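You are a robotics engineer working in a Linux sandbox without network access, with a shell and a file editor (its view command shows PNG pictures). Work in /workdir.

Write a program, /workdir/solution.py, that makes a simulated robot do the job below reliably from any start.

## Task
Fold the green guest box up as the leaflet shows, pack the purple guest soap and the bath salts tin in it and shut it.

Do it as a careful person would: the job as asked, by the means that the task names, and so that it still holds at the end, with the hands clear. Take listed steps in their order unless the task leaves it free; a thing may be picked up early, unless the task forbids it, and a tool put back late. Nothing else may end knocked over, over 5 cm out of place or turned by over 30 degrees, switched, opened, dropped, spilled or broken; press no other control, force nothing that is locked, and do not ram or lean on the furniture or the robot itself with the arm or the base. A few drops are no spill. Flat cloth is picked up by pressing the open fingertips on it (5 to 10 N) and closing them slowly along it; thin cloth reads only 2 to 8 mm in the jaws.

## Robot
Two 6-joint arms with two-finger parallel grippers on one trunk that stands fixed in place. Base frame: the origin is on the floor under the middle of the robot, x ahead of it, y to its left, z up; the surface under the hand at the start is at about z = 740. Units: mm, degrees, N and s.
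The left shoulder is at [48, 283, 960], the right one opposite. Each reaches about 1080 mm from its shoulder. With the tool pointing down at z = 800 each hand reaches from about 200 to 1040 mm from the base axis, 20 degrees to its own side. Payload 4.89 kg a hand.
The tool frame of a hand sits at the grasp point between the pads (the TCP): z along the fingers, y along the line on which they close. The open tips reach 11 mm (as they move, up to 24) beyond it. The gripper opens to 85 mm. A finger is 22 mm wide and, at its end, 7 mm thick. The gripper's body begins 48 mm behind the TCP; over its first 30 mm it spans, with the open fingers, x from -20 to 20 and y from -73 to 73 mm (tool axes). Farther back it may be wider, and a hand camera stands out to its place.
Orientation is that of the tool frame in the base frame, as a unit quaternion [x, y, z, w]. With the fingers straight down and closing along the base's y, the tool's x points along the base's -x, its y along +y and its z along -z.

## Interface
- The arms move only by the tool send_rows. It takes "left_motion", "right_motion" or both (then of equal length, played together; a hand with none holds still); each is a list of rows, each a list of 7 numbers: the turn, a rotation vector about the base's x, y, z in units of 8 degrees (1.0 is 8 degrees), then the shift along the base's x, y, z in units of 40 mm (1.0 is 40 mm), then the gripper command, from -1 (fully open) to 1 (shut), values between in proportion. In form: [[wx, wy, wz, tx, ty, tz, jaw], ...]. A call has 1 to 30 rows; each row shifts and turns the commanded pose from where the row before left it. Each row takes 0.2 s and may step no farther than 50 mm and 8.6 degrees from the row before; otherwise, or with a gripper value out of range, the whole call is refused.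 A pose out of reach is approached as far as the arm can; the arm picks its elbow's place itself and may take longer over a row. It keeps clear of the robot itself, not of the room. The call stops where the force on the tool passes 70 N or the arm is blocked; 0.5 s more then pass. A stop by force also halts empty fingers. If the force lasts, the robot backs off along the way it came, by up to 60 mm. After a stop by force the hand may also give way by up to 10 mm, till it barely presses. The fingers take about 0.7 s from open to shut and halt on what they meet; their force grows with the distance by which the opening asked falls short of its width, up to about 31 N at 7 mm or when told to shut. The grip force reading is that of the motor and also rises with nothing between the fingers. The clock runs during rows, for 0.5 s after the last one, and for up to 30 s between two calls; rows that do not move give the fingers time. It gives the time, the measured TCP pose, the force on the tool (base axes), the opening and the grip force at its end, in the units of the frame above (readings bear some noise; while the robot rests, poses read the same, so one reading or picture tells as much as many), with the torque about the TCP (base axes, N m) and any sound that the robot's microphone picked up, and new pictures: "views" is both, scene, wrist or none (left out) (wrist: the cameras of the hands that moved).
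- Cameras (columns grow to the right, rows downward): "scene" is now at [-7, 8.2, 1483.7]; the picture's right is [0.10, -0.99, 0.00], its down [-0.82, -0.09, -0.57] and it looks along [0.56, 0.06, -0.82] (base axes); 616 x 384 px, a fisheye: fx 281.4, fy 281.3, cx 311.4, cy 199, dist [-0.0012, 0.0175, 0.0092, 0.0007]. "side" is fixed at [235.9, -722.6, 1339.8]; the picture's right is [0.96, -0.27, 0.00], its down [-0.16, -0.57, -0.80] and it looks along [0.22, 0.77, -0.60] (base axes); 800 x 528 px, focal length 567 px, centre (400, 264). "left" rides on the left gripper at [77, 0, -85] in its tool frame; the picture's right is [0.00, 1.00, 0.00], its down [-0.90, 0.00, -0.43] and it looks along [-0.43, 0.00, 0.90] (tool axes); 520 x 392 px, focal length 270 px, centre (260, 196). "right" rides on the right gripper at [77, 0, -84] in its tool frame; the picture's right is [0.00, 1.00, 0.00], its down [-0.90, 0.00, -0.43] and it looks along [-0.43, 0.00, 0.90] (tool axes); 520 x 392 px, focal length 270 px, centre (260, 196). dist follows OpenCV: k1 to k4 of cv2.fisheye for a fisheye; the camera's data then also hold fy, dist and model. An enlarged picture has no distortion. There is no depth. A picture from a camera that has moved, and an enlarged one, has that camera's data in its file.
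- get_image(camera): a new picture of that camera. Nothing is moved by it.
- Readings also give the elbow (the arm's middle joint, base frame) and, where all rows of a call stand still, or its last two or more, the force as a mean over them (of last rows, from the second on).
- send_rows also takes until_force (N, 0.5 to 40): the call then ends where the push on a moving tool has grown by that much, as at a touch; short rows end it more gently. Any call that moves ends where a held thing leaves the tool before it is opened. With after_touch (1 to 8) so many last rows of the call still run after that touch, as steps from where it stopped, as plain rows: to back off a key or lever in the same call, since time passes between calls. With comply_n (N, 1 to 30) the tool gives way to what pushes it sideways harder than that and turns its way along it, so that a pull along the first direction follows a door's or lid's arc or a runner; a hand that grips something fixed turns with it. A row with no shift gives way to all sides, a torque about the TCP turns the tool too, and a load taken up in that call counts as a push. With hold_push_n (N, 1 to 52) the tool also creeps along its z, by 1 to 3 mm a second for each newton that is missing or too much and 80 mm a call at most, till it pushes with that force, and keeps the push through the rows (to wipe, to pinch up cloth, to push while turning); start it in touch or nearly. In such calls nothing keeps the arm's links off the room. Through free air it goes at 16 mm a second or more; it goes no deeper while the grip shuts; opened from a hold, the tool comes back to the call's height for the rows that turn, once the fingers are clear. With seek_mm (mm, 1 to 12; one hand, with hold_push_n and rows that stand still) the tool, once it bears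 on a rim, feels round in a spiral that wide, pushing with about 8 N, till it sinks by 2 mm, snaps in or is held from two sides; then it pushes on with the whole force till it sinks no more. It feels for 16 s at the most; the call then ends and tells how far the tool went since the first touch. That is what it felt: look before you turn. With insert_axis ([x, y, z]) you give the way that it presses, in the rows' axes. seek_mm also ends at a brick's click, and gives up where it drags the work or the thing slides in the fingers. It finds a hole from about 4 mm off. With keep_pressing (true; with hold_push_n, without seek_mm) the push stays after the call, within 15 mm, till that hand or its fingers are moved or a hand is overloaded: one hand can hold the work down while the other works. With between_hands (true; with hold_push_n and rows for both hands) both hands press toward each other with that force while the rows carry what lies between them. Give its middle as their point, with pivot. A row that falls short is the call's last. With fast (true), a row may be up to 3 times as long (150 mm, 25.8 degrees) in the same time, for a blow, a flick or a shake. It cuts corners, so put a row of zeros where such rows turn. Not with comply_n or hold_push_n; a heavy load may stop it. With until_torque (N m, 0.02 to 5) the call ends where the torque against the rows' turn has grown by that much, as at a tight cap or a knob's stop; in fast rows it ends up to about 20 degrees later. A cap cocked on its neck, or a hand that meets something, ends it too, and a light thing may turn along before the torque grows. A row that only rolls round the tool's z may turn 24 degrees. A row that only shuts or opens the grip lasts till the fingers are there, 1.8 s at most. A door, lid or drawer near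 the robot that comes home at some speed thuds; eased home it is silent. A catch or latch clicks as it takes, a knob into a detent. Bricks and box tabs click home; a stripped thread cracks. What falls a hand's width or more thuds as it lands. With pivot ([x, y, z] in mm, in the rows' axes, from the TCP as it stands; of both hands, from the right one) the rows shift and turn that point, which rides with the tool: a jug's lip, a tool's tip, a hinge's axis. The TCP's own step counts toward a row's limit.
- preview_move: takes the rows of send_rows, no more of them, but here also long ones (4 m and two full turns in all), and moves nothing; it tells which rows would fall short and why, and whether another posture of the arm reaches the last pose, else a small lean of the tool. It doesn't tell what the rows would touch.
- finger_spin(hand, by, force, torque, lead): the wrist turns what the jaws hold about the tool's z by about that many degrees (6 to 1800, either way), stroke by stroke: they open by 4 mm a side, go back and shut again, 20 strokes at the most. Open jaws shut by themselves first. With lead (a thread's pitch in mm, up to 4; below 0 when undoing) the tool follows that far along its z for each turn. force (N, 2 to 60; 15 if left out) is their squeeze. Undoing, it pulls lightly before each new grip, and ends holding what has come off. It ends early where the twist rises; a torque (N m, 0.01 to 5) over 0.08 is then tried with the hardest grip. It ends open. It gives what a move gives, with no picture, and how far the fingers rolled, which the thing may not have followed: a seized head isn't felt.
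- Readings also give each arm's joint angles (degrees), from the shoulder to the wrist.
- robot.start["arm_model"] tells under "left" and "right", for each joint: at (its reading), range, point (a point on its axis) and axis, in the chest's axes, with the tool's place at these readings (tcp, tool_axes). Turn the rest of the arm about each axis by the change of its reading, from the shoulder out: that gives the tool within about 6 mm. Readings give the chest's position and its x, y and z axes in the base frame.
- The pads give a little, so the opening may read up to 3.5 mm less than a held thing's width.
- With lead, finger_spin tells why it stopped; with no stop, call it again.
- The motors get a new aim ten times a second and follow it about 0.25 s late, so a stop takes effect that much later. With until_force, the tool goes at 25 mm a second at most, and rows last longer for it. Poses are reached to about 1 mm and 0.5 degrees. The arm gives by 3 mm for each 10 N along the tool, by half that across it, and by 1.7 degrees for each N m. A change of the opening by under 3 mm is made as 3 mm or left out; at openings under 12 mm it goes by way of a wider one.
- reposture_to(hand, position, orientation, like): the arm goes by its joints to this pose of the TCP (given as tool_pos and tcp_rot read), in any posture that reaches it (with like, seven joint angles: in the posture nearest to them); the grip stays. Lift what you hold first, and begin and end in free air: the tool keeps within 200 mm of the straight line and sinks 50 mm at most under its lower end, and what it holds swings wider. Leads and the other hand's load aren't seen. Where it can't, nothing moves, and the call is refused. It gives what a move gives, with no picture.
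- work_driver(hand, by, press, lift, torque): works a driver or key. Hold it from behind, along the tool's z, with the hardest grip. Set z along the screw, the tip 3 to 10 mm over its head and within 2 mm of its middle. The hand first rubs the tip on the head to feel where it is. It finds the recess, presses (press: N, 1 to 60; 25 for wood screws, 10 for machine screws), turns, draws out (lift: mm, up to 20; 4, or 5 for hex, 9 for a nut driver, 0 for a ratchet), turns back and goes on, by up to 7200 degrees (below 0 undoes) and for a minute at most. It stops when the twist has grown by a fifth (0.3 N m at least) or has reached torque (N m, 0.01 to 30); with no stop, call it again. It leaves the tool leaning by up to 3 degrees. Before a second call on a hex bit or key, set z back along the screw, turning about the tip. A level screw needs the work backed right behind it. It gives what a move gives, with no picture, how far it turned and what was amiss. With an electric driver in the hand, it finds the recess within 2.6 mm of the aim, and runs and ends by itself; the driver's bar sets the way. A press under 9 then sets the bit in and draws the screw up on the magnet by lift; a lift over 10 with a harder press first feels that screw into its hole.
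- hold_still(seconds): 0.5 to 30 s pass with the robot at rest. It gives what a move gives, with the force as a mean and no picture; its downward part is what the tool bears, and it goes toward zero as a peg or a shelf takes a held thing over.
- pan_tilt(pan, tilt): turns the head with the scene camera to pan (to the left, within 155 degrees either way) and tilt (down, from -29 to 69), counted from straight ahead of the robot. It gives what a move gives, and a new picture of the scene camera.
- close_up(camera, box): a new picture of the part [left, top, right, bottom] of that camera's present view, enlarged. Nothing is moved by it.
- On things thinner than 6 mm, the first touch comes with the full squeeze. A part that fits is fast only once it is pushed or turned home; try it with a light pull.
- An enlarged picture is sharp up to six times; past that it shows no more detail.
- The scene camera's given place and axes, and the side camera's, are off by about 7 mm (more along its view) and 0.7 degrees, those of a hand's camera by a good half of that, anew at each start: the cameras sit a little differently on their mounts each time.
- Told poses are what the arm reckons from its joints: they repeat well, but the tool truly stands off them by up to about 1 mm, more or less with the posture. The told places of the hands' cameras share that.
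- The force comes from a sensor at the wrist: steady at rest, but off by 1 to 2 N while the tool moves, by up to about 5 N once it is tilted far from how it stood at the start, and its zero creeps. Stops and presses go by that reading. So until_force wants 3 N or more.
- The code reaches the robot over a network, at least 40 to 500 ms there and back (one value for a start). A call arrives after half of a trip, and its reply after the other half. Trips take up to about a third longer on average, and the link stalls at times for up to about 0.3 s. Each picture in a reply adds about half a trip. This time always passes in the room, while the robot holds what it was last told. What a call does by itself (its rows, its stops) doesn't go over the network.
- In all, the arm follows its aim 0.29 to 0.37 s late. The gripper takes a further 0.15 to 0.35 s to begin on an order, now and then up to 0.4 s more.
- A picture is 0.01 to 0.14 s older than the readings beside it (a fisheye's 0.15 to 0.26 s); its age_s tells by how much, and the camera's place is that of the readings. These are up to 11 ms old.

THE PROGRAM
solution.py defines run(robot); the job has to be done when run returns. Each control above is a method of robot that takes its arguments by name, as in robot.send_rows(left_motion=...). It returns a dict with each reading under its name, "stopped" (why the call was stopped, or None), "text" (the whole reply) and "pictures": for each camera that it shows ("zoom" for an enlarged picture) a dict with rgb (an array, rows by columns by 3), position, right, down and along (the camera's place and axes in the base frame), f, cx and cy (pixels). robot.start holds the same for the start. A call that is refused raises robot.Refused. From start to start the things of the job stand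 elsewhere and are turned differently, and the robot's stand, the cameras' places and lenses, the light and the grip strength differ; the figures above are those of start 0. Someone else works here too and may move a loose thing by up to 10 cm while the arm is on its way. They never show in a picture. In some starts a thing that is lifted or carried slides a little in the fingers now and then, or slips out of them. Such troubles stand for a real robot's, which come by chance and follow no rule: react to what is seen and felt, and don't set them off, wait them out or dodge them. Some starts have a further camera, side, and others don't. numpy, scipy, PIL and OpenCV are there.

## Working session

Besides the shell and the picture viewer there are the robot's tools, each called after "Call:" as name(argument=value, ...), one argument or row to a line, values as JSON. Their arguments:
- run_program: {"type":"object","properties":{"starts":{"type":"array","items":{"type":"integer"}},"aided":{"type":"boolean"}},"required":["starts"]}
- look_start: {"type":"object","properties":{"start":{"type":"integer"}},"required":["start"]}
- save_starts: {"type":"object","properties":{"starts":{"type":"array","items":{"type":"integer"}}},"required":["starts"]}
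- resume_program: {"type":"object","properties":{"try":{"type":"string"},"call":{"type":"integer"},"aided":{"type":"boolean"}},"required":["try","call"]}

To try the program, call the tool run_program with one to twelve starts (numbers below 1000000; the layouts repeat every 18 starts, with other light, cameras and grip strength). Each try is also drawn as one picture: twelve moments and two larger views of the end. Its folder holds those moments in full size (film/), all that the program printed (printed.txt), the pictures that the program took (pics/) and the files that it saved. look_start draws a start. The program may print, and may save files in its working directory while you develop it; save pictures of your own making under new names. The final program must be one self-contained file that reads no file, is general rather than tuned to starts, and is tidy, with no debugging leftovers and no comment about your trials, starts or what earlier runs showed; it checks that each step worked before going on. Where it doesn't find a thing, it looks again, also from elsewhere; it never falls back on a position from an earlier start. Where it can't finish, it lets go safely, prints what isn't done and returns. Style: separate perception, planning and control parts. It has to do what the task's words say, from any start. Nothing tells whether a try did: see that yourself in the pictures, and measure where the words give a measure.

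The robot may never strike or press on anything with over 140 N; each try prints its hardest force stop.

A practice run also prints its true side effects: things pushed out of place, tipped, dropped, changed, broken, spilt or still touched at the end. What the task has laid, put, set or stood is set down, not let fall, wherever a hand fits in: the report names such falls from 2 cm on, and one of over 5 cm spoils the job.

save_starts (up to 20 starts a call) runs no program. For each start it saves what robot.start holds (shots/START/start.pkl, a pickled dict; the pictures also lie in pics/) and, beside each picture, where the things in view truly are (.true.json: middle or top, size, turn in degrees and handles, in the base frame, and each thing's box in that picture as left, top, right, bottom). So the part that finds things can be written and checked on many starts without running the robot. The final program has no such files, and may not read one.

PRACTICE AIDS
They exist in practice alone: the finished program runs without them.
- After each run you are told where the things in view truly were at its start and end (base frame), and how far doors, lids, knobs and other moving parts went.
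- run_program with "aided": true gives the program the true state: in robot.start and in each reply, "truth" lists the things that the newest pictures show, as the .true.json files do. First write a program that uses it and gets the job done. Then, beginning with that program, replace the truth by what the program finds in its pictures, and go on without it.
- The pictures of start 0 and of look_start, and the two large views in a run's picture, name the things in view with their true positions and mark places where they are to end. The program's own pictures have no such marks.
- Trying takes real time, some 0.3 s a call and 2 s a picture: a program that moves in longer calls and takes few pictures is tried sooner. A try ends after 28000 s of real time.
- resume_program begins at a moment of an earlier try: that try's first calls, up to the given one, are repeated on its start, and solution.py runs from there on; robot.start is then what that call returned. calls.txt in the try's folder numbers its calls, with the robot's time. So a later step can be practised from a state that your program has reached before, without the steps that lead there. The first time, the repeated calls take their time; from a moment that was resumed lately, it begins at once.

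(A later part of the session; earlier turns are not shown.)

```bash
cd /workdir; cat src/1_geometry.py src/2_box.py src/3_perception.py
```

```text
"""Folds the green guest box as its leaflet shows, packs the soap and the tin, and shuts it.

Parts: geometry, the box, perception, planning, control, the job.
Units are mm, degrees and newtons. Most poses are given in the box's own frame: the origin lies
on the table under the middle of the base, u points to the far side, v to the front wall, z up.
"""
import re
from functools import partial
from itertools import product
from typing import NamedTuple

import cv2
import numpy as np
from scipy import ndimage, optimize
from scipy.spatial.transform import Rotation

# ======================================================================================
# Geometry
# ======================================================================================

U, V, Z = np.eye(3)
TABLE = 740.0
HANDS = ('left', 'right')


class Trouble(Exception):
    """A step did not work."""


def vec(*values):
    return np.array(values, float)


def unit(v):
    return v / (np.linalg.norm(v, axis=-1, keepdims=True) + 1e-12)


def sind(angle):
    return np.sin(np.radians(angle))


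def cosd(angle):
    return np.cos(np.radians(angle))


def turn(axis, angle):
    return Rotation.from_rotvec(np.radians(angle) * axis)


def finger_reach(opening):
    """How far the fingertips stand beyond the TCP; they swing on an arc as they close."""
    return np.sqrt(59.4 ** 2 - (opening / 2 - 5.33) ** 2) - 35.3


class Pose(NamedTuple):
    """Place and orientation of a TCP, and the opening of the jaws."""
    p: np.ndarray
    R: Rotation
    w: float

    @property
    def tips(self):
        return self.p + self.R.apply(Z) * finger_reach(self.w)

    def moved(self, shift):
        return self._replace(p=self.p + shift)

    def backed(self, distance):
        return self.moved(-distance * self.R.apply(Z))

    def opened(self, opening):
        return self._replace(w=opening)

    def at_height(self, z):
        return self.moved((z - self.tips[2]) * Z)


class Frame:
    """A place on the table: x, y and turn in the robot's base frame."""

    def __init__(self, x, y, yaw):
        self.place = vec(x, y, yaw)
        self.origin = vec(x, y, TABLE)
        self.rot = turn(Z, yaw)

    def to_base(self, points):
        return self.origin + np.asarray(points) @ self.rot.as_matrix().T

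    def from_base(self, points):
        return (np.asarray(points) - self.origin) @ self.rot.as_matrix()

    def pose_to_base(self, pose):
        return Pose(self.to_base(pose.p), self.rot * pose.R, pose.w)

    def pose_from_base(self, pose):
        return Pose(self.from_base(pose.p), self.rot.inv() * pose.R, pose.w)


ON_TABLE = Frame(0, 0, 0)


class Obstacle(NamedTuple):
    """A rectangle on the table that the box and the hands keep off."""
    frame: Frame
    half: np.ndarray
    height: float
    recedes: float

    def gap(self, points):
        local = self.frame.from_base(points)
        over = np.abs(local[..., :2]) - self.half
        gap = np.linalg.norm(np.maximum(over, 0), axis=-1) + np.minimum(over.max(-1), 0)
        return np.where(local[..., 2] > self.height, np.inf, gap + self.recedes * local[..., 2])


# ======================================================================================
# The box
# ======================================================================================

CARD = 1.5
WALL = 54.1
LID = 116.9


class Panel(NamedTuple):
    """A piece of the flat blank: what it hangs on, its crease, and its outline."""
    parent: str
    hinge: np.ndarray
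    out: np.ndarray
    outline: list


def mirrored(half):
    return half + [(-u, v) for u, v in reversed(half)]


def blank_panels():
    panels = {
        'base': Panel('', vec(0, 0, 0), U, mirrored([(81, -62), (81, 62)])),
        'front wall': Panel('base', vec(0, 62, 0), V, mirrored([(81.7, 62), (81.7, 116)])),
        'wall top': Panel('front wall', vec(0, 116, 0), V, mirrored([(78.6, 116), (78.6, 120.7)])),
        'inner wall': Panel('wall top', vec(0, 120.7, 0), V, mirrored([(78.6, 120.7), (75.6, 172.8)])),
        'back wall': Panel('base', vec(0, -62, 0), -V, mirrored([(81, -62), (81, -116.1)])),
        'lid': Panel('back wall', vec(0, -116.1, 0), -V, mirrored([(77.6, -116.1), (77.6, -233)])),
        'flap': Panel('lid', vec(0, -233, 0), -V, mirrored([(73.1, -233), (61.2, -280)])),
    }
    side = [(81, -59.6), (135, -59.6), (135, 59.6), (81, 59.6)]
    ear = [(83.9, 59.6), (133.4, 59.6), (133.4, 99), (123.7, 119), (83.9, 119)]
    tab = [(30, 172.8), (61, 172.8), (61, 175), (30, 175)]
    wing = [(77.4, -121.2), (87.9, -124.2), (97.3, -130.8), (105.9, -140.5), (115.7, -155.5),
            (124.3, -173), (124.3, -210.3), (77.4, -228.5)]
    for where, su in (('near', -1), ('far', 1)):
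        panels[where + ' side'] = Panel('base', 81 * su * U, su * U, [(su * u, v) for u, v in side])
        panels[where + ' wing'] = Panel('lid', 77.4 * su * U, su * U, [(su * u, v) for u, v in wing])
        panels[where + ' tab'] = Panel('inner wall', 172.8 * V, V, [(su * u, v) for u, v in tab])
        for end, sv in ((' back ear', -1), (' front ear', 1)):
            panels[where + end] = Panel(where + ' side', 59.6 * sv * V, sv * V,
                                        [(su * u, sv * v) for u, v in ear])
    return panels


PANELS = blank_panels()
SLOTS = [[(su * u, v) for u, v in ((26.3, 55), (63.2, 55), (63.2, 59), (26.3, 59))] for su in (-1, 1)]


def panel_moves(angles):
    """For each panel, the turn and the shift that take it from the flat blank to where it stands."""
    moves = {'base': (np.eye(3), np.zeros(3))}
    for name, panel in list(PANELS.items())[1:]:
        R, shift = moves[name] = moves[panel.parent]
        if angles.get(name):
            fold = turn(np.cross(panel.out, Z), angles[name]).as_matrix()
            pivot = panel.hinge + CARD / 2 * Z
            moves[name] = R @ fold, shift + R @ (pivot - fold @ pivot)
    return moves


def raised(outline, z=CARD / 2):
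    return np.column_stack([outline, np.full(len(outline), z)])


def box_shape(angles):
    """Outlines of all panels, folded by the given angles."""
    return {name: raised(PANELS[name].outline) @ R.T + shift for name, (R, shift) in panel_moves(angles).items()}


def rim_points(outline, spacing):
    """Points along an outline, clear of its corners, and the way out of the outline at each."""
    points, outward = [], []
    for a, b in zip(outline, np.roll(outline, -1, axis=0)):
        count = int(np.linalg.norm(b - a) / spacing)
        normal = unit(np.cross(b - a, Z))
        points += [a + (b - a) * (i + .5) / count for i in range(count)]
        outward += [normal * np.sign(normal @ (a - outline.mean(0)))] * count
    return np.reshape(points, (-1, 3)), np.reshape(outward, (-1, 3))


def within(outline, points):
    """Whether points lie inside a convex outline."""
    corners = np.asarray(outline)
    edges = np.roll(corners, -1, axis=0) - corners
    offsets = points[:, None, :2] - corners
    sides = edges[:, 0] * offsets[..., 1] - edges[:, 1] * offsets[..., 0]
    return (sides > 0).all(1) | (sides < 0).all(1)


def edge_points():
    """Points along the flat panels' outlines and the slots: their panel, place and way off the panel."""
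    rims = [(name, *rim_points(raised(panel.outline), 5)) for name, panel in PANELS.items()]
    for slot in SLOTS:
        points, outward = rim_points(raised(slot), 3)
        rims.append(('base', points, -outward))
    return (np.concatenate([[name] * len(points) for name, points, _ in rims]),
            np.vstack([rim[1] for rim in rims]), np.vstack([rim[2] for rim in rims]))


def hanging_on(creases):
    """The panels that move with any of the creases."""
    names = list(creases)
    for name, panel in PANELS.items():
        if panel.parent in names:
            names.append(name)
    return names


def card_depths(moves, eye, points):
    """How far from the eye each line of sight through the points first meets card."""
    nearest = np.full(len(points), np.inf)
    for name, (R, shift) in moves.items():
        start, rays = (eye - shift) @ R, unit(points - eye) @ R
        depths = (CARD / 2 - start[2]) / (rays[:, 2] + 1e-12)
        spots = start + depths[:, None] * rays
        hit = (depths > 0) & within(PANELS[name].outline, spots)
        if name == 'base':
            hit &= ~np.any([within(slot, spots) for slot in SLOTS], axis=0)
        nearest[hit] = np.minimum(nearest, depths)[hit]
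    return nearest


class BoxState:
    """Where the box lies, how its folded creases stand, and which have not been seen since they were worked."""

    def __init__(self, frame):
        self.frame = frame
        self.angles = {}
        self.unsure = set()


LOCKED = {'near side': 91, 'far side': 91, 'near front ear': 90, 'far front ear': 90,
          'front wall': 90, 'wall top': 87, 'inner wall': 93}
SHUT = {'back wall': 89, 'lid': 91, 'flap': 88, 'near wing': 92, 'far wing': 92}


class Item(NamedTuple):
    """A thing to pack: its length, the width across which it is gripped, and its height."""
    name: str
    length: float
    width: float
    height: float


SOAP = Item('soap', 72, 46, 18)
TIN = Item('tin', 50, 50, 19)
TRAY_FLOOR = 5


# ======================================================================================
# Perception
# ======================================================================================

class View:
    """A picture with its camera. mount is the camera's true shift and tilt, in its own axes."""

    def __init__(self, picture, mount=None):
        self.picture = picture
        self.rgb = np.asarray(picture['rgb'], np.float32)
        self.set_mount(np.zeros(6) if mount is None else mount)
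        r, g, b = cv2.split(cv2.GaussianBlur(self.rgb, (0, 0), .7))
        green = (g - r > .08 * (g + r) + 3) & (g > b)
        ground = (r - g > .02 * r) & (r - b > .14 * r) & (r > 55)
        self.kind = green.astype(np.float32) - ground

    def set_mount(self, mount):
        told = np.column_stack([self.picture[key] for key in ('right', 'down', 'along')])
        self.position = self.picture['position'] + told @ mount[:3]
        self.axes = told @ Rotation.from_rotvec(np.radians(mount[3:])).as_matrix()

    def project(self, points):
        """Array indices (column, row) of points of the base frame."""
        camera = self.picture
        x, y, z = np.moveaxis((points - self.position) @ self.axes, -1, 0)
        if camera.get('model') == 'fisheye':
            r = np.hypot(x, y) + 1e-9
            angle = np.arctan2(r, z)
            scale = angle / r * (1 + sum(k * angle ** (2 * i + 2) for i, k in enumerate(camera['dist'])))
        else:
            scale = 1 / np.maximum(z, 5)
        return np.stack([camera['cx'] - .5 + camera['f'] * x * scale,
                         camera['cy'] - .5 + camera.get('fy', camera['f']) * y * scale], -1)

    def pixel_size(self, points):
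        return np.linalg.norm(points - self.position, axis=-1) / self.picture['f']

    def from_above(self, layer, centre, radius, step, z=0):
        """A layer laid out on a level plane: rows run along x, columns along y."""
        ticks = np.arange(-radius, radius + step / 2, step)
        x, y = np.meshgrid(centre[0] + ticks, centre[1] + ticks, indexing='ij')
        points = np.stack([x, y, np.full_like(x, TABLE + z)], -1)
        return sample(layer, self.project(points)), points


def sample(layer, pixels):
    pixels = np.asarray(pixels, np.float32)
    return cv2.remap(layer, pixels[..., 0], pixels[..., 1], cv2.INTER_LINEAR)


def fill(size, polygons):
    mask = np.zeros(size, np.float32)
    for polygon in polygons:
        cv2.fillPoly(mask, [np.round(np.clip(polygon, -2e4, 2e4) * 16).astype(np.int32)], 1, shift=4)
    return mask


def largest_blob(mask):
    labels, count = ndimage.label(mask)
    return labels == 1 + np.argmax(np.bincount(labels.ravel())[1:]) if count else mask.astype(bool)


def rough_frame(view, box, radius, turns, step=4):
    """Slides and turns the box's shadow over the picture; None if it fits nowhere."""
    half = 320
    kind, points = view.from_above(view.kind, box.frame.origin, radius + half, step)
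    size = (2 * half // step + 1,) * 2
    best, place = .45, None
    for yaw in box.frame.place[2] + np.asarray(turns):
        frame = Frame(*box.frame.place[:2], yaw)
        rays = [frame.to_base(p) - view.position for p in box_shape(box.angles).values()]
        cast = [view.position + r * (TABLE - view.position[2]) / r[:, 2:] for r in rays]
        mask = fill(size, [(c - frame.origin + half)[:, 1::-1] / step for c in cast])
        scores = cv2.matchTemplate(kind, 2 * mask - cv2.dilate(mask, np.ones((13, 13))), cv2.TM_CCORR)
        row, column = np.unravel_index(scores.argmax(), scores.shape)
        if scores.max() / mask.sum() > best:
            best = scores.max() / mask.sum()
            place = (*points[row + half // step, column + half // step, :2], yaw)
    return place and Frame(*place)


class EdgeMatches:
    """The box's edges that a camera should see, each point with the picture's edge found within reach."""
    NAMES, POINTS, OUTWARD = edge_points()
    SPAN = np.arange(-24, 24.1, .5)

    def __init__(self, view, frame, angles, reach, ignored=()):
        self.view, self.names, self.points = view, self.NAMES, self.POINTS
        moves, eye = panel_moves(angles), frame.from_base(view.position)
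        middle = self.placed(moves, self.POINTS)
        facing = ((self.placed(moves, self.POINTS + Z) - middle) * (eye - middle)).sum(1)
        self.points = self.POINTS + np.sign(facing)[:, None] * CARD / 2 * Z
        outward = self.placed(moves, self.POINTS + self.OUTWARD) - middle
        across = unit(np.cross(middle - eye, self.placed(moves, self.POINTS + np.cross(self.OUTWARD, Z)) - middle))
        across *= np.sign((across * outward).sum(1))[:, None]

        distances, sizes = np.linalg.norm(middle - eye, axis=1), view.pixel_size(frame.to_base(middle))
        own, beyond, far = (card_depths(moves, eye, middle + k * sizes[:, None] * across) - distances
                            for k in (-3, 2.5, 6))
        inside = middle - 2 * outward
        seen = card_depths(moves, eye, inside) > np.linalg.norm(inside - eye, axis=1) - .3
        seen &= np.isfinite(own) & (beyond > 8) & ~np.isin(self.NAMES, hanging_on(ignored))
        bare = np.isinf(beyond)

        corners = frame.to_base(self.placed(moves, self.points))
        pixels = view.project(corners)
        normals = unit(view.project(corners + frame.rot.apply(across)) - pixels)
        lines = pixels[:, None] + self.SPAN[:, None] * normals[:, None]
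        kind = sample(view.kind, lines)
        offsets, found = self.search(sample(view.rgb, lines), kind, bare, reach / sizes)

        self.expected = self.NAMES[seen & (kind[:, 42] != 0) & (kind[:, 54] != 0)]
        self.against = np.count_nonzero(seen & bare & np.isinf(far) & ((kind[:, 42] < -.6) | (kind[:, 55] > .6)))
        keep = seen & found
        self.names, self.points, self.normals = self.NAMES[keep], self.points[keep], normals[keep]
        self.sizes, self.weights = sizes[keep], np.where(bare, 1, .5)[keep]
        self.found = (pixels + offsets[:, None] * normals)[keep]

    def placed(self, moves, points):
        result = np.empty_like(points)
        for name, (R, shift) in moves.items():
            result[self.names == name] = points[self.names == name] @ R.T + shift
        return result

    def search(self, colours, kind, bare, reach):
        """Along each line, the nearest step from green to table or, if not bare, to another shade of green."""
        slopes = ndimage.gaussian_filter1d(colours, 1.6, axis=1, order=1)
        strength = np.where(bare[:, None], slopes[..., 0] - slopes[..., 1], np.linalg.norm(slopes, axis=2) - 2)
        deep, inside, close, outside, far = (np.roll(kind, shift, axis=1) for shift in (10, 6, -4, -7, -10))
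        steps = np.where(bare[:, None], (inside > .6) & (np.minimum(close, outside) < -.6),
                         (np.maximum(inside, deep) > .6) & (np.maximum(np.abs(outside), far) > .6))
        steps &= (strength > 1) & (strength >= ndimage.maximum_filter1d(strength, 5, axis=1))
        steps &= np.abs(self.SPAN) <= np.minimum(reach, 18)[:, None] + 1
        index = np.where(steps, np.abs(self.SPAN), 99).argmin(1).clip(1, len(self.SPAN) - 2)
        before, peak, after = (strength[np.arange(len(index)), index + k] for k in (-1, 0, 1))
        return self.SPAN[index] + .25 * (before - after) / np.minimum(before - 2 * peak + after, -1e-6), steps.any(1)

    def misses(self, frame, moves):
        pixels = self.view.project(frame.to_base(self.placed(moves, self.points)))
        return ((pixels - self.found) * self.normals).sum(1) * self.sizes


class Sighting(NamedTuple):
    """The box as fitted to pictures; settled tells that the edges alone fix its place."""
    frame: Frame
    angles: dict
    mount: np.ndarray
    settled: bool


LOOSE, HELD = vec(12, 12, 5), vec(1.5, 1.5, .7)


def fit_box(views, start, angles, leeway=LOOSE, ignored=(), calibrate=False):
    """Fits the box's place and folded creases, or the camera's mount too; None if the edges disagree."""
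    count = 3 + len(angles)
    centre = np.r_[start.place, list(angles.values()), [0] * 6 * calibrate]
    spread = np.r_[leeway, [3] * len(angles), ([3.5] * 3 + [.35] * 3) * calibrate]

    def unpack(values):
        for view in views * calibrate:
            view.set_mount(values[count:])
        return Frame(*values[:3]), dict(zip(angles, values[3:count]))

    def residuals(values):
        frame, folds = unpack(values)
        moves = panel_moves(folds)
        misses = np.concatenate([m.misses(frame, moves) * m.weights for m in matches]) / (reach / 3)
        return np.r_[np.sign(misses) * np.sqrt(np.log1p(misses ** 2)) * reach / 3, (values - centre) / spread]

    values = centre
    for reach in (14, 8, 4, 2.5) if leeway is LOOSE else (6, 4, 2.5):
        matches = [EdgeMatches(view, *unpack(values), reach, ignored) for view in views]
        result = optimize.least_squares(residuals, values, x_scale=spread, ftol=1e-4)
        values = result.x
    frame, folds = unpack(values)
    for match in matches:
        close = np.abs(match.misses(frame, panel_moves(folds))) < np.maximum(1.3, 1.5 * match.sizes)
        if close.sum() < max(20, .4 * len(match.expected), 5 * match.against):
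            return None
    doubt = np.linalg.pinv(result.jac.T @ result.jac)[:3, :3] * np.outer(*[vec(1, 1, np.radians(100))] * 2)
    return Sighting(frame, folds, values[count:], np.linalg.eigvalsh(doubt)[-1] < .8)


def locate_box(view, box, held):
    """The box in one picture of a hand's camera, or None. One that is not held may have been moved."""
    seen = held and fit_box([view], box.frame, box.angles, HELD, box.unsure)
    if seen:
        return seen
    seen = fit_box([view], box.frame, box.angles, LOOSE, box.unsure)
    if not seen:
        rough = rough_frame(view, box, 132, range(-32, 33, 4))
        seen = rough and fit_box([view], rough, box.angles, LOOSE, box.unsure)
    return seen if seen and seen.settled else None


def crease_angles(view, box, ranges):
    """Of the angles in ranges, those at which most edges of their panels show; None if few ever do."""
    panels, reach = hanging_on(ranges), 2 * len(ranges)
    best, found = -np.inf, None
    for values in product(*ranges.values()):
        angles = {**box.angles, **dict(zip(ranges, values))}
        match = EdgeMatches(view, box.frame, angles, reach)
        close = np.exp(-(match.misses(box.frame, panel_moves(angles)) / (.75 * reach)) ** 2)
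        score = 1.5 * close[np.isin(match.names, panels)].sum() - .5 * np.isin(match.expected, panels).sum()
        if score > 4 and score - match.against > best:
            best, found = score - match.against, angles
    seen = found and fit_box([view], box.frame, found, HELD)
    return found and {name: (seen.angles if seen else found)[name] for name in ranges}


def find_tray(view):
    rgb, points = view.from_above(view.rgb, (450, 100), 440, 4, 6)
    r, g, b = cv2.split(rgb)
    red = (r > 1.55 * g) & (r > 50) & (g < 1.45 * b + 10) & (points[..., 0] > 170) & (points[..., 0] < 720)
    blob = largest_blob(ndimage.binary_opening(red, np.ones((2, 2))))
    if blob.sum() < 300:
        return None
    (x, y), size, yaw = cv2.minAreaRect(points[blob][:, :2].astype(np.float32))
    return Obstacle(Frame(x, y, yaw), vec(*size) / 2 + 2, 30, 0)


def find_leaflet(view, blank):
    """Finds the leaflet's foot as the long line beyond the blank where wood turns to white."""
    step = 4
    rgb, points = view.from_above(view.rgb, (600, blank.origin[1]), 440, step)
    r, g, b = cv2.split(rgb)
    yellow = (r - b) / (r + g + b + 30)
    usable = ((r >= g - 2) & (r < 1.5 * g) & (r > 70)).astype(np.float32)
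    fall = np.clip(np.roll(yellow, 2, 0) - np.roll(yellow, -2, 0), -.05, .08)
    fall *= np.roll(usable, 2, 0) * np.roll(usable, -2, 0)
    fall[(points[..., 0] < blank.origin[0] + 90) | (points[..., 0] > 800)] = 0
    middle = (len(fall) - 1) / 2
    best, foot = .012, None
    for yaw in range(-30, 31):
        warp = cv2.getRotationMatrix2D((middle, middle), -yaw, 1)
        scores = cv2.blur(cv2.warpAffine(fall, warp, fall.shape), (420 // step, 3))
        row, column = np.unravel_index(scores.argmax(), scores.shape)
        if scores.max() > best:
            column, row = cv2.invertAffineTransform(warp) @ (column, row, 1)
            best, foot = scores.max(), Frame(*points[0, 0, :2] + step * vec(row, column), yaw)
    return foot and Obstacle(Frame(*foot.to_base(93 * U)[:2], foot.place[2]), vec(97, 220), 270, .6)


def outline_fit(layer, allowed, outline, normals):
    """Where an outline is brighter inside than outside all round: its score and a mask of the spot."""
    def shifted(by):
        return cv2.warpAffine(layer, np.float32([[1, 0, -by[1]], [0, 1, -by[0]]]), layer.shape)
    contrast = np.array([shifted(p - 2 * n) - shifted(p + 1.5 * n) for p, n in zip(outline, normals)])
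    whole = np.where(allowed, np.percentile(contrast, 20, axis=0), 0)
    if whole.max() < 12:
        return 0, None
    scores = np.where(whole > .5 * whole.max(), contrast.mean(0), 0)
    return scores.max(), largest_blob(scores > .9 * scores.max())


def find_soap(view, centre, floor, radius):
    """Finds the purple band, then the pale label round it."""
    rgb, points = view.from_above(view.rgb, centre, radius + 40, 1, floor + SOAP.height)
    r, g, b = cv2.split(cv2.GaussianBlur(rgb, (0, 0), .8))
    purple = ndimage.binary_opening((b - g > .13 * b + 5) & (r - g > 6), np.ones((3, 3)))
    spots = points[purple & largest_blob(ndimage.binary_dilation(purple, iterations=19))][:, :2]
    if len(spots) < 130:
        return None
    along = np.linalg.svd(spots - spots.mean(0), full_matrices=False)[2][0]
    rgb, points = view.from_above(view.rgb, spots.mean(0), 70, 1, floor + SOAP.height)
    blue = cv2.GaussianBlur(rgb[..., 2], (0, 0), .8)
    allowed = np.linalg.norm(points[..., :2] - spots.mean(0), axis=-1) < 26
    corners = vec((1, -1, 0), (1, 1, 0), (-1, 1, 0), (-1, -1, 0)) * (SOAP.length / 2, SOAP.width / 2, 0)
    best, place = 0, None
    for yaw in np.degrees(np.arctan2(along[1], along[0])) + np.arange(-9, 9.1, 1.5):
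        score, spot = outline_fit(blue, allowed, *rim_points(turn(Z, yaw).apply(corners), 8))
        if score > best:
            best, place = score, Frame(*points[spot].mean(0)[:2], yaw)
    return place


def find_tin(view, centre, floor, radius):
    """Finds the cream disc within its dark rim."""
    rgb, points = view.from_above(view.rgb, centre, radius + 30, 1, floor + TIN.height)
    r, g, b = cv2.split(cv2.GaussianBlur(rgb, (0, 0), .8))
    cream = ((r > g - 8) & (g > .7 * r) & (g > b + 5) & (g > 70)).astype(np.float32)
    allowed = (cv2.blur(cream, (29, 29)) > .7) & (cv2.erode(r, np.ones((45, 45))) > 0)
    allowed &= np.linalg.norm(points[..., :2] - centre[:2], axis=-1) < radius
    around = np.arange(0, 360, 15)
    normals = np.column_stack([cosd(around), sind(around)])
    score, spot = outline_fit(np.minimum(r, g), allowed, (TIN.width / 2 - 1.3) * normals, normals)
    return Frame(*points[spot].mean(0)[:2], 0) if score else None


def find_item(view, item, centre, floor, radius=170):
    """Place and turn of the soap or the tin near centre, if it lies at height floor; else None."""
    return (find_soap if item is SOAP else find_tin)(view, centre, floor, radius)
```

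```bash
cd /workdir; cat src/4_planning.py
```

```text
# ======================================================================================
# Planning: paths in the box's frame, and where on the table the box has to lie for them
# ======================================================================================

OWN_SIDE = {'left': V, 'right': -V}
SHOULDER = {'left': vec(60, 420, 960), 'right': vec(60, -420, 960)}
CLEAR = 100


def other(hand):
    return HANDS[1 - HANDS.index(hand)]


def pointing(camera, lean=0, toward=V):
    """Fingers down, the hand's camera on the side camera, the hand leaning toward a side."""
    upright = Rotation.from_matrix(np.column_stack([camera, np.cross(-Z, camera), -Z]))
    return turn(np.cross(Z, toward), lean) * upright


def tips_at(point, R, opening=0):
    return Pose(np.asarray(point, float) - R.apply(Z) * finger_reach(opening), R, opening)


def parked(hand):
    """A pose of the base frame, out of the other hand's way and of the head camera's view."""
    return tips_at((430, 340 if hand == 'left' else -540, TABLE + 250), pointing(-U))


def overviews(hand):
    """Poses from which a hand's camera sees the whole box, from two sides."""
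    side = OWN_SIDE[hand]
    return [tips_at(vec(10, -45, 200) - 50 * side, pointing(-U)),
            tips_at(vec(10, -45, 170) + 90 * side, pointing(-U)),
            tips_at(vec(0, -40, 190) + 20 * side, pointing(side))]


def dragging(hand):
    """The wide open fingers set upright on the middle of the base."""
    return tips_at((0, 0, CARD), pointing(OWN_SIDE[hand]), 76)


def sliding(start, goal):
    """Frames on the way to goal. The box turns with the fingers only while it slides, so it is rubbed to and fro."""
    _, way, angle = goal.place - start.place
    strokes = 2 * int(np.ceil(max(0, 9 * abs(angle) - abs(way) - 15) / 80))
    shares = 1 + abs(way) + 40 * np.arange(strokes + 1)
    return [Frame(*goal.place[:2] - (0, stroke % 2 * 40), start.place[2] + 1.15 * angle * share / shares[-1])
            for stroke, share in enumerate(shares)]


def pressing(hand, u, v, lean=30, opening=32):
    """The slightly open fingers set on flat card by their lower edges."""
    R = pointing(OWN_SIDE[hand], lean, OWN_SIDE[hand])
    return tips_at(vec(u, v, CARD) - 11 * R.apply(U), R, opening)


class EdgeFold:
    """Folds a flat panel by its free edge, with the narrow faces of two slightly open fingers.

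    One finger lifts the edge by friction as the hand rolls; the other, still at the table, then
    gets under it. The crease springs back by about half, so the panel is folded on to `over`.
    """
    OPENING = 24
    CORNERS = vec(*[(x, y, 0) for x in (-11, 11) for y in (-17.2, 17.2)])

    def __init__(self, hand, hinge, out, length, camera, side, over, rest, least, dwell=1):
        self.hand, self.hinge, self.out, self.length = hand, vec(*hinge, 0), out, length
        self.camera, self.side = camera, side
        self.over, self.rest, self.least, self.dwell = over, rest, least, dwell

    def pose(self, x, z, roll=12, yaw=-5):
        """The fingers' nearest corner x from the crease, their lowest z over the table."""
        R = (turn(np.cross(self.side, self.out), yaw) * turn(np.cross(self.out, Z), 1)
             * pointing(self.camera, roll, self.side))
        corners = R.apply(self.CORNERS)
        point = self.hinge + (x - (corners @ self.out).min()) * self.out + (z - corners[:, 2].min()) * Z
        return tips_at(point, R, self.OPENING)

    def beside(self, gap, z):
        return self.pose(self.length + gap, z, -1, 4)

    def lowest(self, pose):
        return (pose.tips + pose.R.apply(self.CORNERS))[:, 2].min()

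    def arc(self, angle, squeeze=0, overlap=12):
        along, normal = vec(cosd(angle), sind(angle)), vec(sind(angle), -cosd(angle))
        if angle < 90:
            return self.pose(self.length * along[0] + .75 * normal[0] - squeeze,
                             max(1, self.length * along[1] + .75 - overlap))
        return self.pose(*(vec(0, .75) + (self.length - overlap) * along + .75 * normal))

    def handover(self, skim):
        steps = [(1.8, skim, 1, 4), (1.9, .6, 4, 4), (2, .8, 8, 4), (2.2, 1, 12, 4), (2.6, 1, 12, 0), (3.2, 1, 12, -5)]
        return [self.pose(self.length - x, *rest) for x, *rest in steps] + self.sweep(0, 35)

    def behind(self, angle):
        return self.arc(min(angle, 80) - 8).moved(8 * self.out)

    def sweep(self, start, end=180):
        """The part of the fold between two angles."""
        steps = [(angle, 3, 6.5) for angle in (11, 16, 21, 27, 33)] + [(42, 2.5, 7), (52, 1.5, 9), (62, .5, 11)]
        steps += [(angle,) for angle in np.linspace(72, self.over, int(np.ceil((self.over - 72) / 15)) + 1)]
        return [self.arc(*step) for step in steps + [(self.over,)] * self.dwell if start < step[0] <= end]

    def retreat(self):
        back = self.rest - 8
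        path = [self.arc(angle) for angle in np.arange(self.over - 20, back, -20)] + [self.arc(back)]
        away = path[-1].moved(8 * self.out)
        return path + [away, away.moved(20 * Z), self.beside(6, CLEAR)]

    def key_poses(self):
        return [self.beside(6, 0), self.pose(self.length, 1), self.arc(33), self.arc(64)]


FOLDS = {
    'near side': EdgeFold('right', (-81, 26), -U, 54.4, -U, V, over=146, rest=74, least=62, dwell=5),
    'far side': EdgeFold('right', (81, -30), U, 54.4, -U, -V, over=146, rest=74, least=62, dwell=5),
    'inner wall': EdgeFold('left', (0, 120.7), V, 52.1, V, -U, over=72, rest=27, least=18),
    # The wings have to rest past upright, or they land on the sides' top edges.
    'near wing': EdgeFold('right', (-77.4, -190), -U, 47.3, -U, V, over=180, rest=96, least=89, dwell=12),
    'far wing': EdgeFold('right', (77.4, -190), U, 47.3, -U, -V, over=180, rest=96, least=89, dwell=12),
    # The flap is left springy: it presses on the front wall, and that keeps the lid shut.
    'flap': EdgeFold('right', (0, -233), -V, 47, -V, U, over=100, rest=51, least=40, dwell=5),
}
EARS = {'near back ear': (-1, -1), 'far back ear': (1, -1), 'near front ear': (-1, 1), 'far front ear': (1, 1)}


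def ear_path(name):
    """One finger backs the side while the other sweeps the ear round and closes on it.

    The back ears have to rest past square, or the rising back wall jams on their lower corners.
    """
    su, sv = EARS[name]
    over = (158,) * 7 if sv > 0 else (156,) + (170,) * 9
    inward, ahead, hinge = -su * U, sv * V, vec(81 * su, 59.6 * sv, 23)

    def at(angle):
        along = inward * sind(angle) + ahead * cosd(angle)
        normal = ahead * sind(angle) - inward * cosd(angle)
        contact = 40 * along + .75 * normal + 11 * ahead - 12 * inward * np.clip((105 - angle) / 30, 0, 1)
        opening = contact @ inward + np.interp(angle, [105, 135], [30, .75])
        opening = max(16, opening) if angle < 150 else opening
        return tips_at(hinge + contact - inward * opening / 2, pointing(ahead), opening)

    sweep = [at(angle) for angle in (*range(0, 136, 15), 148, *over, 135, 105, 105)]
    return [sweep[0].moved(-20 * inward)] + sweep + [sweep[-1].moved(20 * Z), sweep[-1].at_height(CLEAR)]


def front_axes(angle):
    """Along a panel of the front that stands at angle, and off its outer face."""
    return cosd(angle) * V + sind(angle) * Z, sind(angle) * V - cosd(angle) * Z


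def on_inner_wall(wall, inner, depth):
    """The point of the inner wall at depth from its crease; inner counts from the front wall."""
    top = wall + np.interp(inner, [25, 50, 140, 180], [0, 12, 14, 45])
    return (vec(0, 62, CARD / 2) + 54 * front_axes(wall)[0] + 4.7 * front_axes(top)[0]
            + depth * front_axes(wall + inner)[0])


def forking(wall, inner, overlap, opening, gap=CARD / 2):
    """The inner wall's edge overlap deep between the fingers, the outer one gap from it."""
    angle = max(wall + inner, 55)
    along, normal = front_axes(angle)
    tips = on_inner_wall(wall, inner, 52) - overlap * along + (gap - opening / 2) * normal
    return tips_at(tips, pointing(-U, 90 - angle), opening)


def front_raise(wall, inner):
    """Takes the inner wall loosely between the fingers and raises the front wall by it, to break its crease."""
    steep = max(inner, 55 - wall)
    path = [forking(wall, inner, -12, 36, 12), forking(wall, inner, 12, 36, 10)]
    path += [forking(wall, angle, 19, 36) for angle in np.linspace(inner, steep, 4)]
    path += [forking(wall, steep, 27, opening) for opening in (24, 12, 6, 6)]
    path += [forking(angle, np.interp(angle, [wall, 82], [steep, 22]), 28, 6)
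             for angle in (*np.arange(wall + 8, 80, 8), 82, 82, 82, 70, 58, 46)]
    return path + [forking(36, 28, overlap, 36, 12) for overlap in (26, 26, 26, -24)]


def rolling(wall, inner, depth, lean=0, opening=0, slack=0):
    """One finger on the inner wall's outer face, depth from its crease; opening None backs the wall."""
    normal, backing = front_axes(wall + inner)[1], front_axes(wall)[1]
    up, across = front_axes(90 - lean)
    if wall + inner < 90:
        tip = on_inner_wall(wall, inner, 52) + .75 * normal + 12 * across - (52 - depth) * up
    else:
        bulges = [-y * across + s * up for y, s in ((0, 0), (5.2, 0), (12, 6))]
        tip = on_inner_wall(wall, inner, depth) + .75 * normal - min(bulges, key=lambda q: q @ normal)
    if opening is None:
        opening = max(0, (.75 + slack - (tip - 62 * V - CARD / 2 * Z) @ backing) / (across @ backing))
    return tips_at(tip + across * opening / 2, pointing(-U, lean), opening)


def front_roll(wall, inner):
    """From beside the sprung-back wall: raises it against the ears and rolls the inner wall over them."""
    steps = ((25, 32, 32), (35, 38, 31), (44, 44, 30), (53, 51, 30, 0, 12), (61, 57, 30, 2, 22), (69, 62, 31, 6, 32),
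             (77, 67, 33, 10, 40), (84, 72, 35, 16, None, 10), (87, 82, 36, 21, None, 4), (89, 94, 36, 24, None, 2),
             (89, 106, 36, 24, None, 1), (90, 118, 36, 21, None), (90, 132, 36, 16, None), (90, 146, 36, 11, None),
             (90, 158, 36, 6, None), (90, 168, 36, 2, None))
    return ([rolling(wall - 8, min(inner, 25), 32).moved(8 * V)]
            + [rolling(*step) for step in steps if step[0] > wall - 8])


def front_seat(tilt, palm, opening):
    """The rolled wall between the fingers, the hand tilted along it, the palm's edge at height palm."""
    point = (-36 * sind(tilt), 63.2 - np.clip(opening, 6, 8.8) / 2, palm - 72 * cosd(tilt) + 20 * sind(tilt))
    return tips_at(point, pointing(-U, tilt, U), opening)


def drawing(sides, above):
    """Two fingers on the back ears' top edges; closing them draws the sides upright."""
    u = 81 + 46.3 * cosd(sides) - 51.5 * sind(sides)
    z = .75 + 46.3 * sind(sides) + 51.5 * cosd(sides)
    return tips_at((0, -59, z + above), pointing(-V, 8, -V), min(85, 2 * (u - 3.5)))


class LidPath:
    """Paths of the right hand that shut the lid. Angles: back wall, lid on it, flap on the lid."""
    TRACK = -50
    PUSHES = ((26, 0, 14, 54), (34, 0, 15, 54), (42, 0, 17, 52), (52, 0, 20, 49), (62, 0, 23, 46), (72, 0, 26, 44),
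              (82, 0, 29, 42), (88, 5, 32, 42), (91, 12, 33, 42), (91, 20, 34, 42), (91, 28, 34, 40), (91, 36, 34, 37),
              (91, 43, 34, 33))

    @staticmethod
    def along(angle):
        return vec(0, -cosd(angle), sind(angle))

    @staticmethod
    def face(angle):
        return vec(0, -sind(angle), -cosd(angle))

    def ridge(self, wall, lid):
        """The flap's crease."""
        return vec(self.TRACK, -62, .75) + WALL * self.along(wall) + LID * self.along(wall + lid)

    def rear_tip_at(self, point, lean, opening):
        return tips_at(point + opening / 2 * vec(0, cosd(lean), sind(lean)), pointing(-U, lean, -V), opening)

    def pinching(self, wall, lid, flap, opening):
        angle = wall + lid + flap
        return tips_at(self.ridge(wall, lid) + 22 * self.along(angle), pointing(-U, 90 - angle, -V), opening)

    def pushing(self, wall, lid, behind, lean, opening=85):
        """The rear finger on the lid, behind the ridge; the flap stays between the fingers."""
        angle = wall + lid
        return self.rear_tip_at(self.ridge(wall, lid) - behind * self.along(angle) + .75 * self.face(angle),
                                lean, opening)

    def tucking(self, wall, slope, flap, below=29, opening=57):
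        """The rear finger on the lid, the front one on the flap, below the ridge."""
        angle = 180 - slope
        ridge = self.ridge(wall, angle - wall)
        front = ridge + below * self.along(angle + flap) + .75 * self.face(angle + flap)
        lean = slope - np.degrees(np.arcsin(((ridge - front) @ self.face(angle) + .75) / opening))
        return self.rear_tip_at(front - opening * vec(0, cosd(lean), sind(lean)), lean, opening)

    def swing(self, wall, lid, flap):
        """Raises lid and back wall as one by the flap, which breaks the wall's crease alone, and lets go."""
        pinch = self.pinching(wall, lid, flap, 36)
        path = [pinch.backed(35), pinch] + [pinch.opened(0)] * 5
        path += [self.pinching(angle, 0, flap - angle / 4, 0)
                 for angle in (*np.arange(wall + .7 * lid + 5, 81, 6), 83, *range(77, 31, -6))]
        free = self.pinching(32, 0, flap - 7, 40)
        return path + [free] * 3 + [free.backed(35), free.backed(70)]

    def wings_in(self, wall, lid):
        """Gets the rear finger behind the lid, and pushes the wall upright and the wings into the box."""
        totals = [step[0] + step[1] for step in self.PUSHES]
        behind, lean = (np.interp(wall + lid, totals, column) for column in np.transpose(self.PUSHES)[2:])
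        entry = self.pushing(wall, lid, behind, lean).moved(24 * self.face(wall + lid))
        return [entry.backed(70), entry] + [self.pushing(*step) for step, total in zip(self.PUSHES, totals)
                                            if total > min(wall + lid - 4, totals[-2])]

    def flap_in(self):
        """Pushing the flap tips the back wall a little, until the wings catch on the ears."""
        return [self.pushing(91, 43, 34, 32, opening) for opening in (74, 64)] + [self.tucking(*step) for step in (
            (90, 45, 46), (89, 44, 60), (87, 42, 74), (86, 40, 85), (85.5, 37, 95), (85.5, 33, 102),
            (85.5, 29, 105), (85.5, 25, 105, 28), (85.5, 21, 105, 26), (85.5, 17, 102, 22))]

    def down(self):
        return ([self.pushing(86, 78, 52, -2, 68), self.pushing(86, 79, 52, 0, 78)]
                + [self.pushing(wall, lid, 51, 0) for wall, lid in ((86, 80), (86, 80), (88, 82), (89, 86), (90, 89), (90, 91.5))])

    def key_poses(self):
        return [self.pinching(0, 0, 50, 36), self.pinching(40, 0, 40, 0), self.pushing(18, 0, 14, 54),
                self.pushing(*self.PUSHES[4])]


LID_PATH = LidPath()


class Hold(NamedTuple):
    """Which hand keeps the box in place during a step, where, and how deep it is sent into the card."""
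    hand: str
    pose: Pose
    depth: float = 10


LEFT_ON_BASE = Hold('left', pressing('left', -15, 39))
RIGHT_ON_BASE = Hold('right', pressing('right', 0, -12, opening=24))
LEFT_ON_LID = Hold('left', pressing('left', 0, -133, lean=25))
HOLDS = {
    'near side': Hold('left', pressing('left', 52, 39)), 'far side': LEFT_ON_BASE,
    'near back ear': LEFT_ON_BASE, 'far back ear': LEFT_ON_BASE,
    'near front ear': RIGHT_ON_BASE, 'far front ear': RIGHT_ON_BASE, 'inner wall': RIGHT_ON_BASE,
    'near wing': Hold('left', pressing('left', 52, -136, lean=30)), 'far wing': LEFT_ON_LID, 'flap': LEFT_ON_LID,
    'back wall': Hold('left', pressing('left', 15, -8, lean=18, opening=24)),
    'lid': Hold('left', tips_at((48, 65, 53.7), pointing(V, 30, V), 32), 8),
}
BERTHS = {SOAP: vec(-30, -3, CARD), TIN: vec(39, -3, CARD)}
CARRY = 72


def gripping(item, foot, yaw, spread):
    """The fingers on either side of an item that stands at foot, its length turned by yaw from u."""
    R = turn(Z, (yaw + 90) % 180 - 90) * pointing(-U)
    return tips_at(foot + (item.height - 11) * Z, R, item.width).opened(item.width + spread)


def key_poses(step):
    """The outermost poses of the hand that works in a step."""
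    if step in EARS:
        return ear_path(step)[:10:3]
    if step in ('back wall', 'lid'):
        return LID_PATH.key_poses()
    return FOLDS[step].key_poses() + (front_raise(0, 27)[:2] if step == 'inner wall' else [])


def hand_corners(pose):
    tips = [(x, y * (pose.w / 2 + 12), finger_reach(pose.w)) for x in (-11, 11) for y in (-1, 1)]
    body = [(x, y, -48) for x in (-20, 20) for y in (-66, 66)]
    return pose.p + pose.R.apply(tips + body + [(95, 0, -75)])


def elbow_room(hand, wrists, fingers):
    """How far the wrist could go in or out before the elbow is folded shut or stretched."""
    sign = 1 if hand == 'right' else -1
    arm = wrists - SHOULDER[hand]
    reach = np.maximum(np.hypot(arm[..., 0], arm[..., 1]), 135)
    heading = np.arctan2(arm[..., 1], arm[..., 0]) - sign * np.arcsin(134 / reach)
    outward = fingers[..., 0] * np.cos(heading) + fingers[..., 1] * np.sin(heading)
    link = 100 * unit(np.stack([-fingers[..., 2], outward], -1))
    span = np.hypot(np.maximum(np.sqrt(reach ** 2 - 134 ** 2) - link[..., 0], 0), arm[..., 2] - link[..., 1])
    return np.minimum(span - 153, 800 - span)


class Placer:
    """Finds places for the box where the hands reach and nothing else on the table is touched."""

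    def __init__(self, obstacles, blank):
        self.obstacles = obstacles
        self.home = blank.place
        self.near_limit = blank.to_base(np.vstack(list(box_shape({}).values())))[:, 0].min() - 4

    def rooms(self, places, angles, steps):
        """Room to spare at each place (x, y, turn): for the box alone, then up to each of the steps."""
        rotations = Rotation.from_rotvec(np.radians(places[:, 2:]) * Z).as_matrix()
        origins = np.column_stack([places[:, :2], np.full(len(places), TABLE)])[:, None]

        def turned(points):
            return np.einsum('nij,mj->nmi', rotations, np.asarray(points))

        def gaps(points):
            return [obstacle.gap(origins + turned(np.vstack(points))) for obstacle in self.obstacles]

        def from_edge(points):
            return (origins + turned(points))[..., 0] - self.near_limit

        shape = box_shape(angles)
        rooms = [[from_edge(shape['base'])] + gaps([*shape.values(), *(rim_points(o, 45)[0] for o in shape.values())])]
        for step in steps:
            hold, poses = HOLDS[step], key_poses(step)
            rooms.append(gaps([hand_corners(pose) for pose in poses]))
            for hand, its in ((hold.hand, [hold.pose]), (other(hold.hand), poses)):
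                rooms[-1].append(elbow_room(hand, origins + turned([pose.backed(242).p for pose in its]),
                                            turned([pose.R.apply(Z) for pose in its])))
            if step in FOLDS:
                rooms[-1].append(from_edge([poses[0].tips]) + 20)
        return np.minimum.accumulate([np.hstack(room).min(1) for room in rooms])

    def better_place(self, box, steps):
        """A place nearby with room for the first step and as many more as may be; None if the box may stay."""
        here = box.frame.place
        now = self.rooms(here[None], box.angles, steps[:1])[1, 0] if -18 < here[2] < 32 else -100
        if now > 9:
            return None
        grid = np.meshgrid(self.home[0] + np.arange(-60, 101, 6), self.home[1] + np.arange(-120, 161, 20),
                           np.arange(-12, 28, 3))
        places = np.stack(grid, -1).reshape(-1, 3)
        rooms = np.minimum(self.rooms(places, box.angles, steps)[1:],
                           self.rooms((places + here) / 2, box.angles, []) + 15)
        way = np.linalg.norm((places - here) * (1, 1, 2), axis=1)
        best = np.argmax(2 * np.minimum(rooms[0], 20) + np.clip(rooms, 0, 20).sum(0) / 4 - .08 * way)
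        return Frame(*places[best]) if rooms[0, best] > now + 4 else None
```

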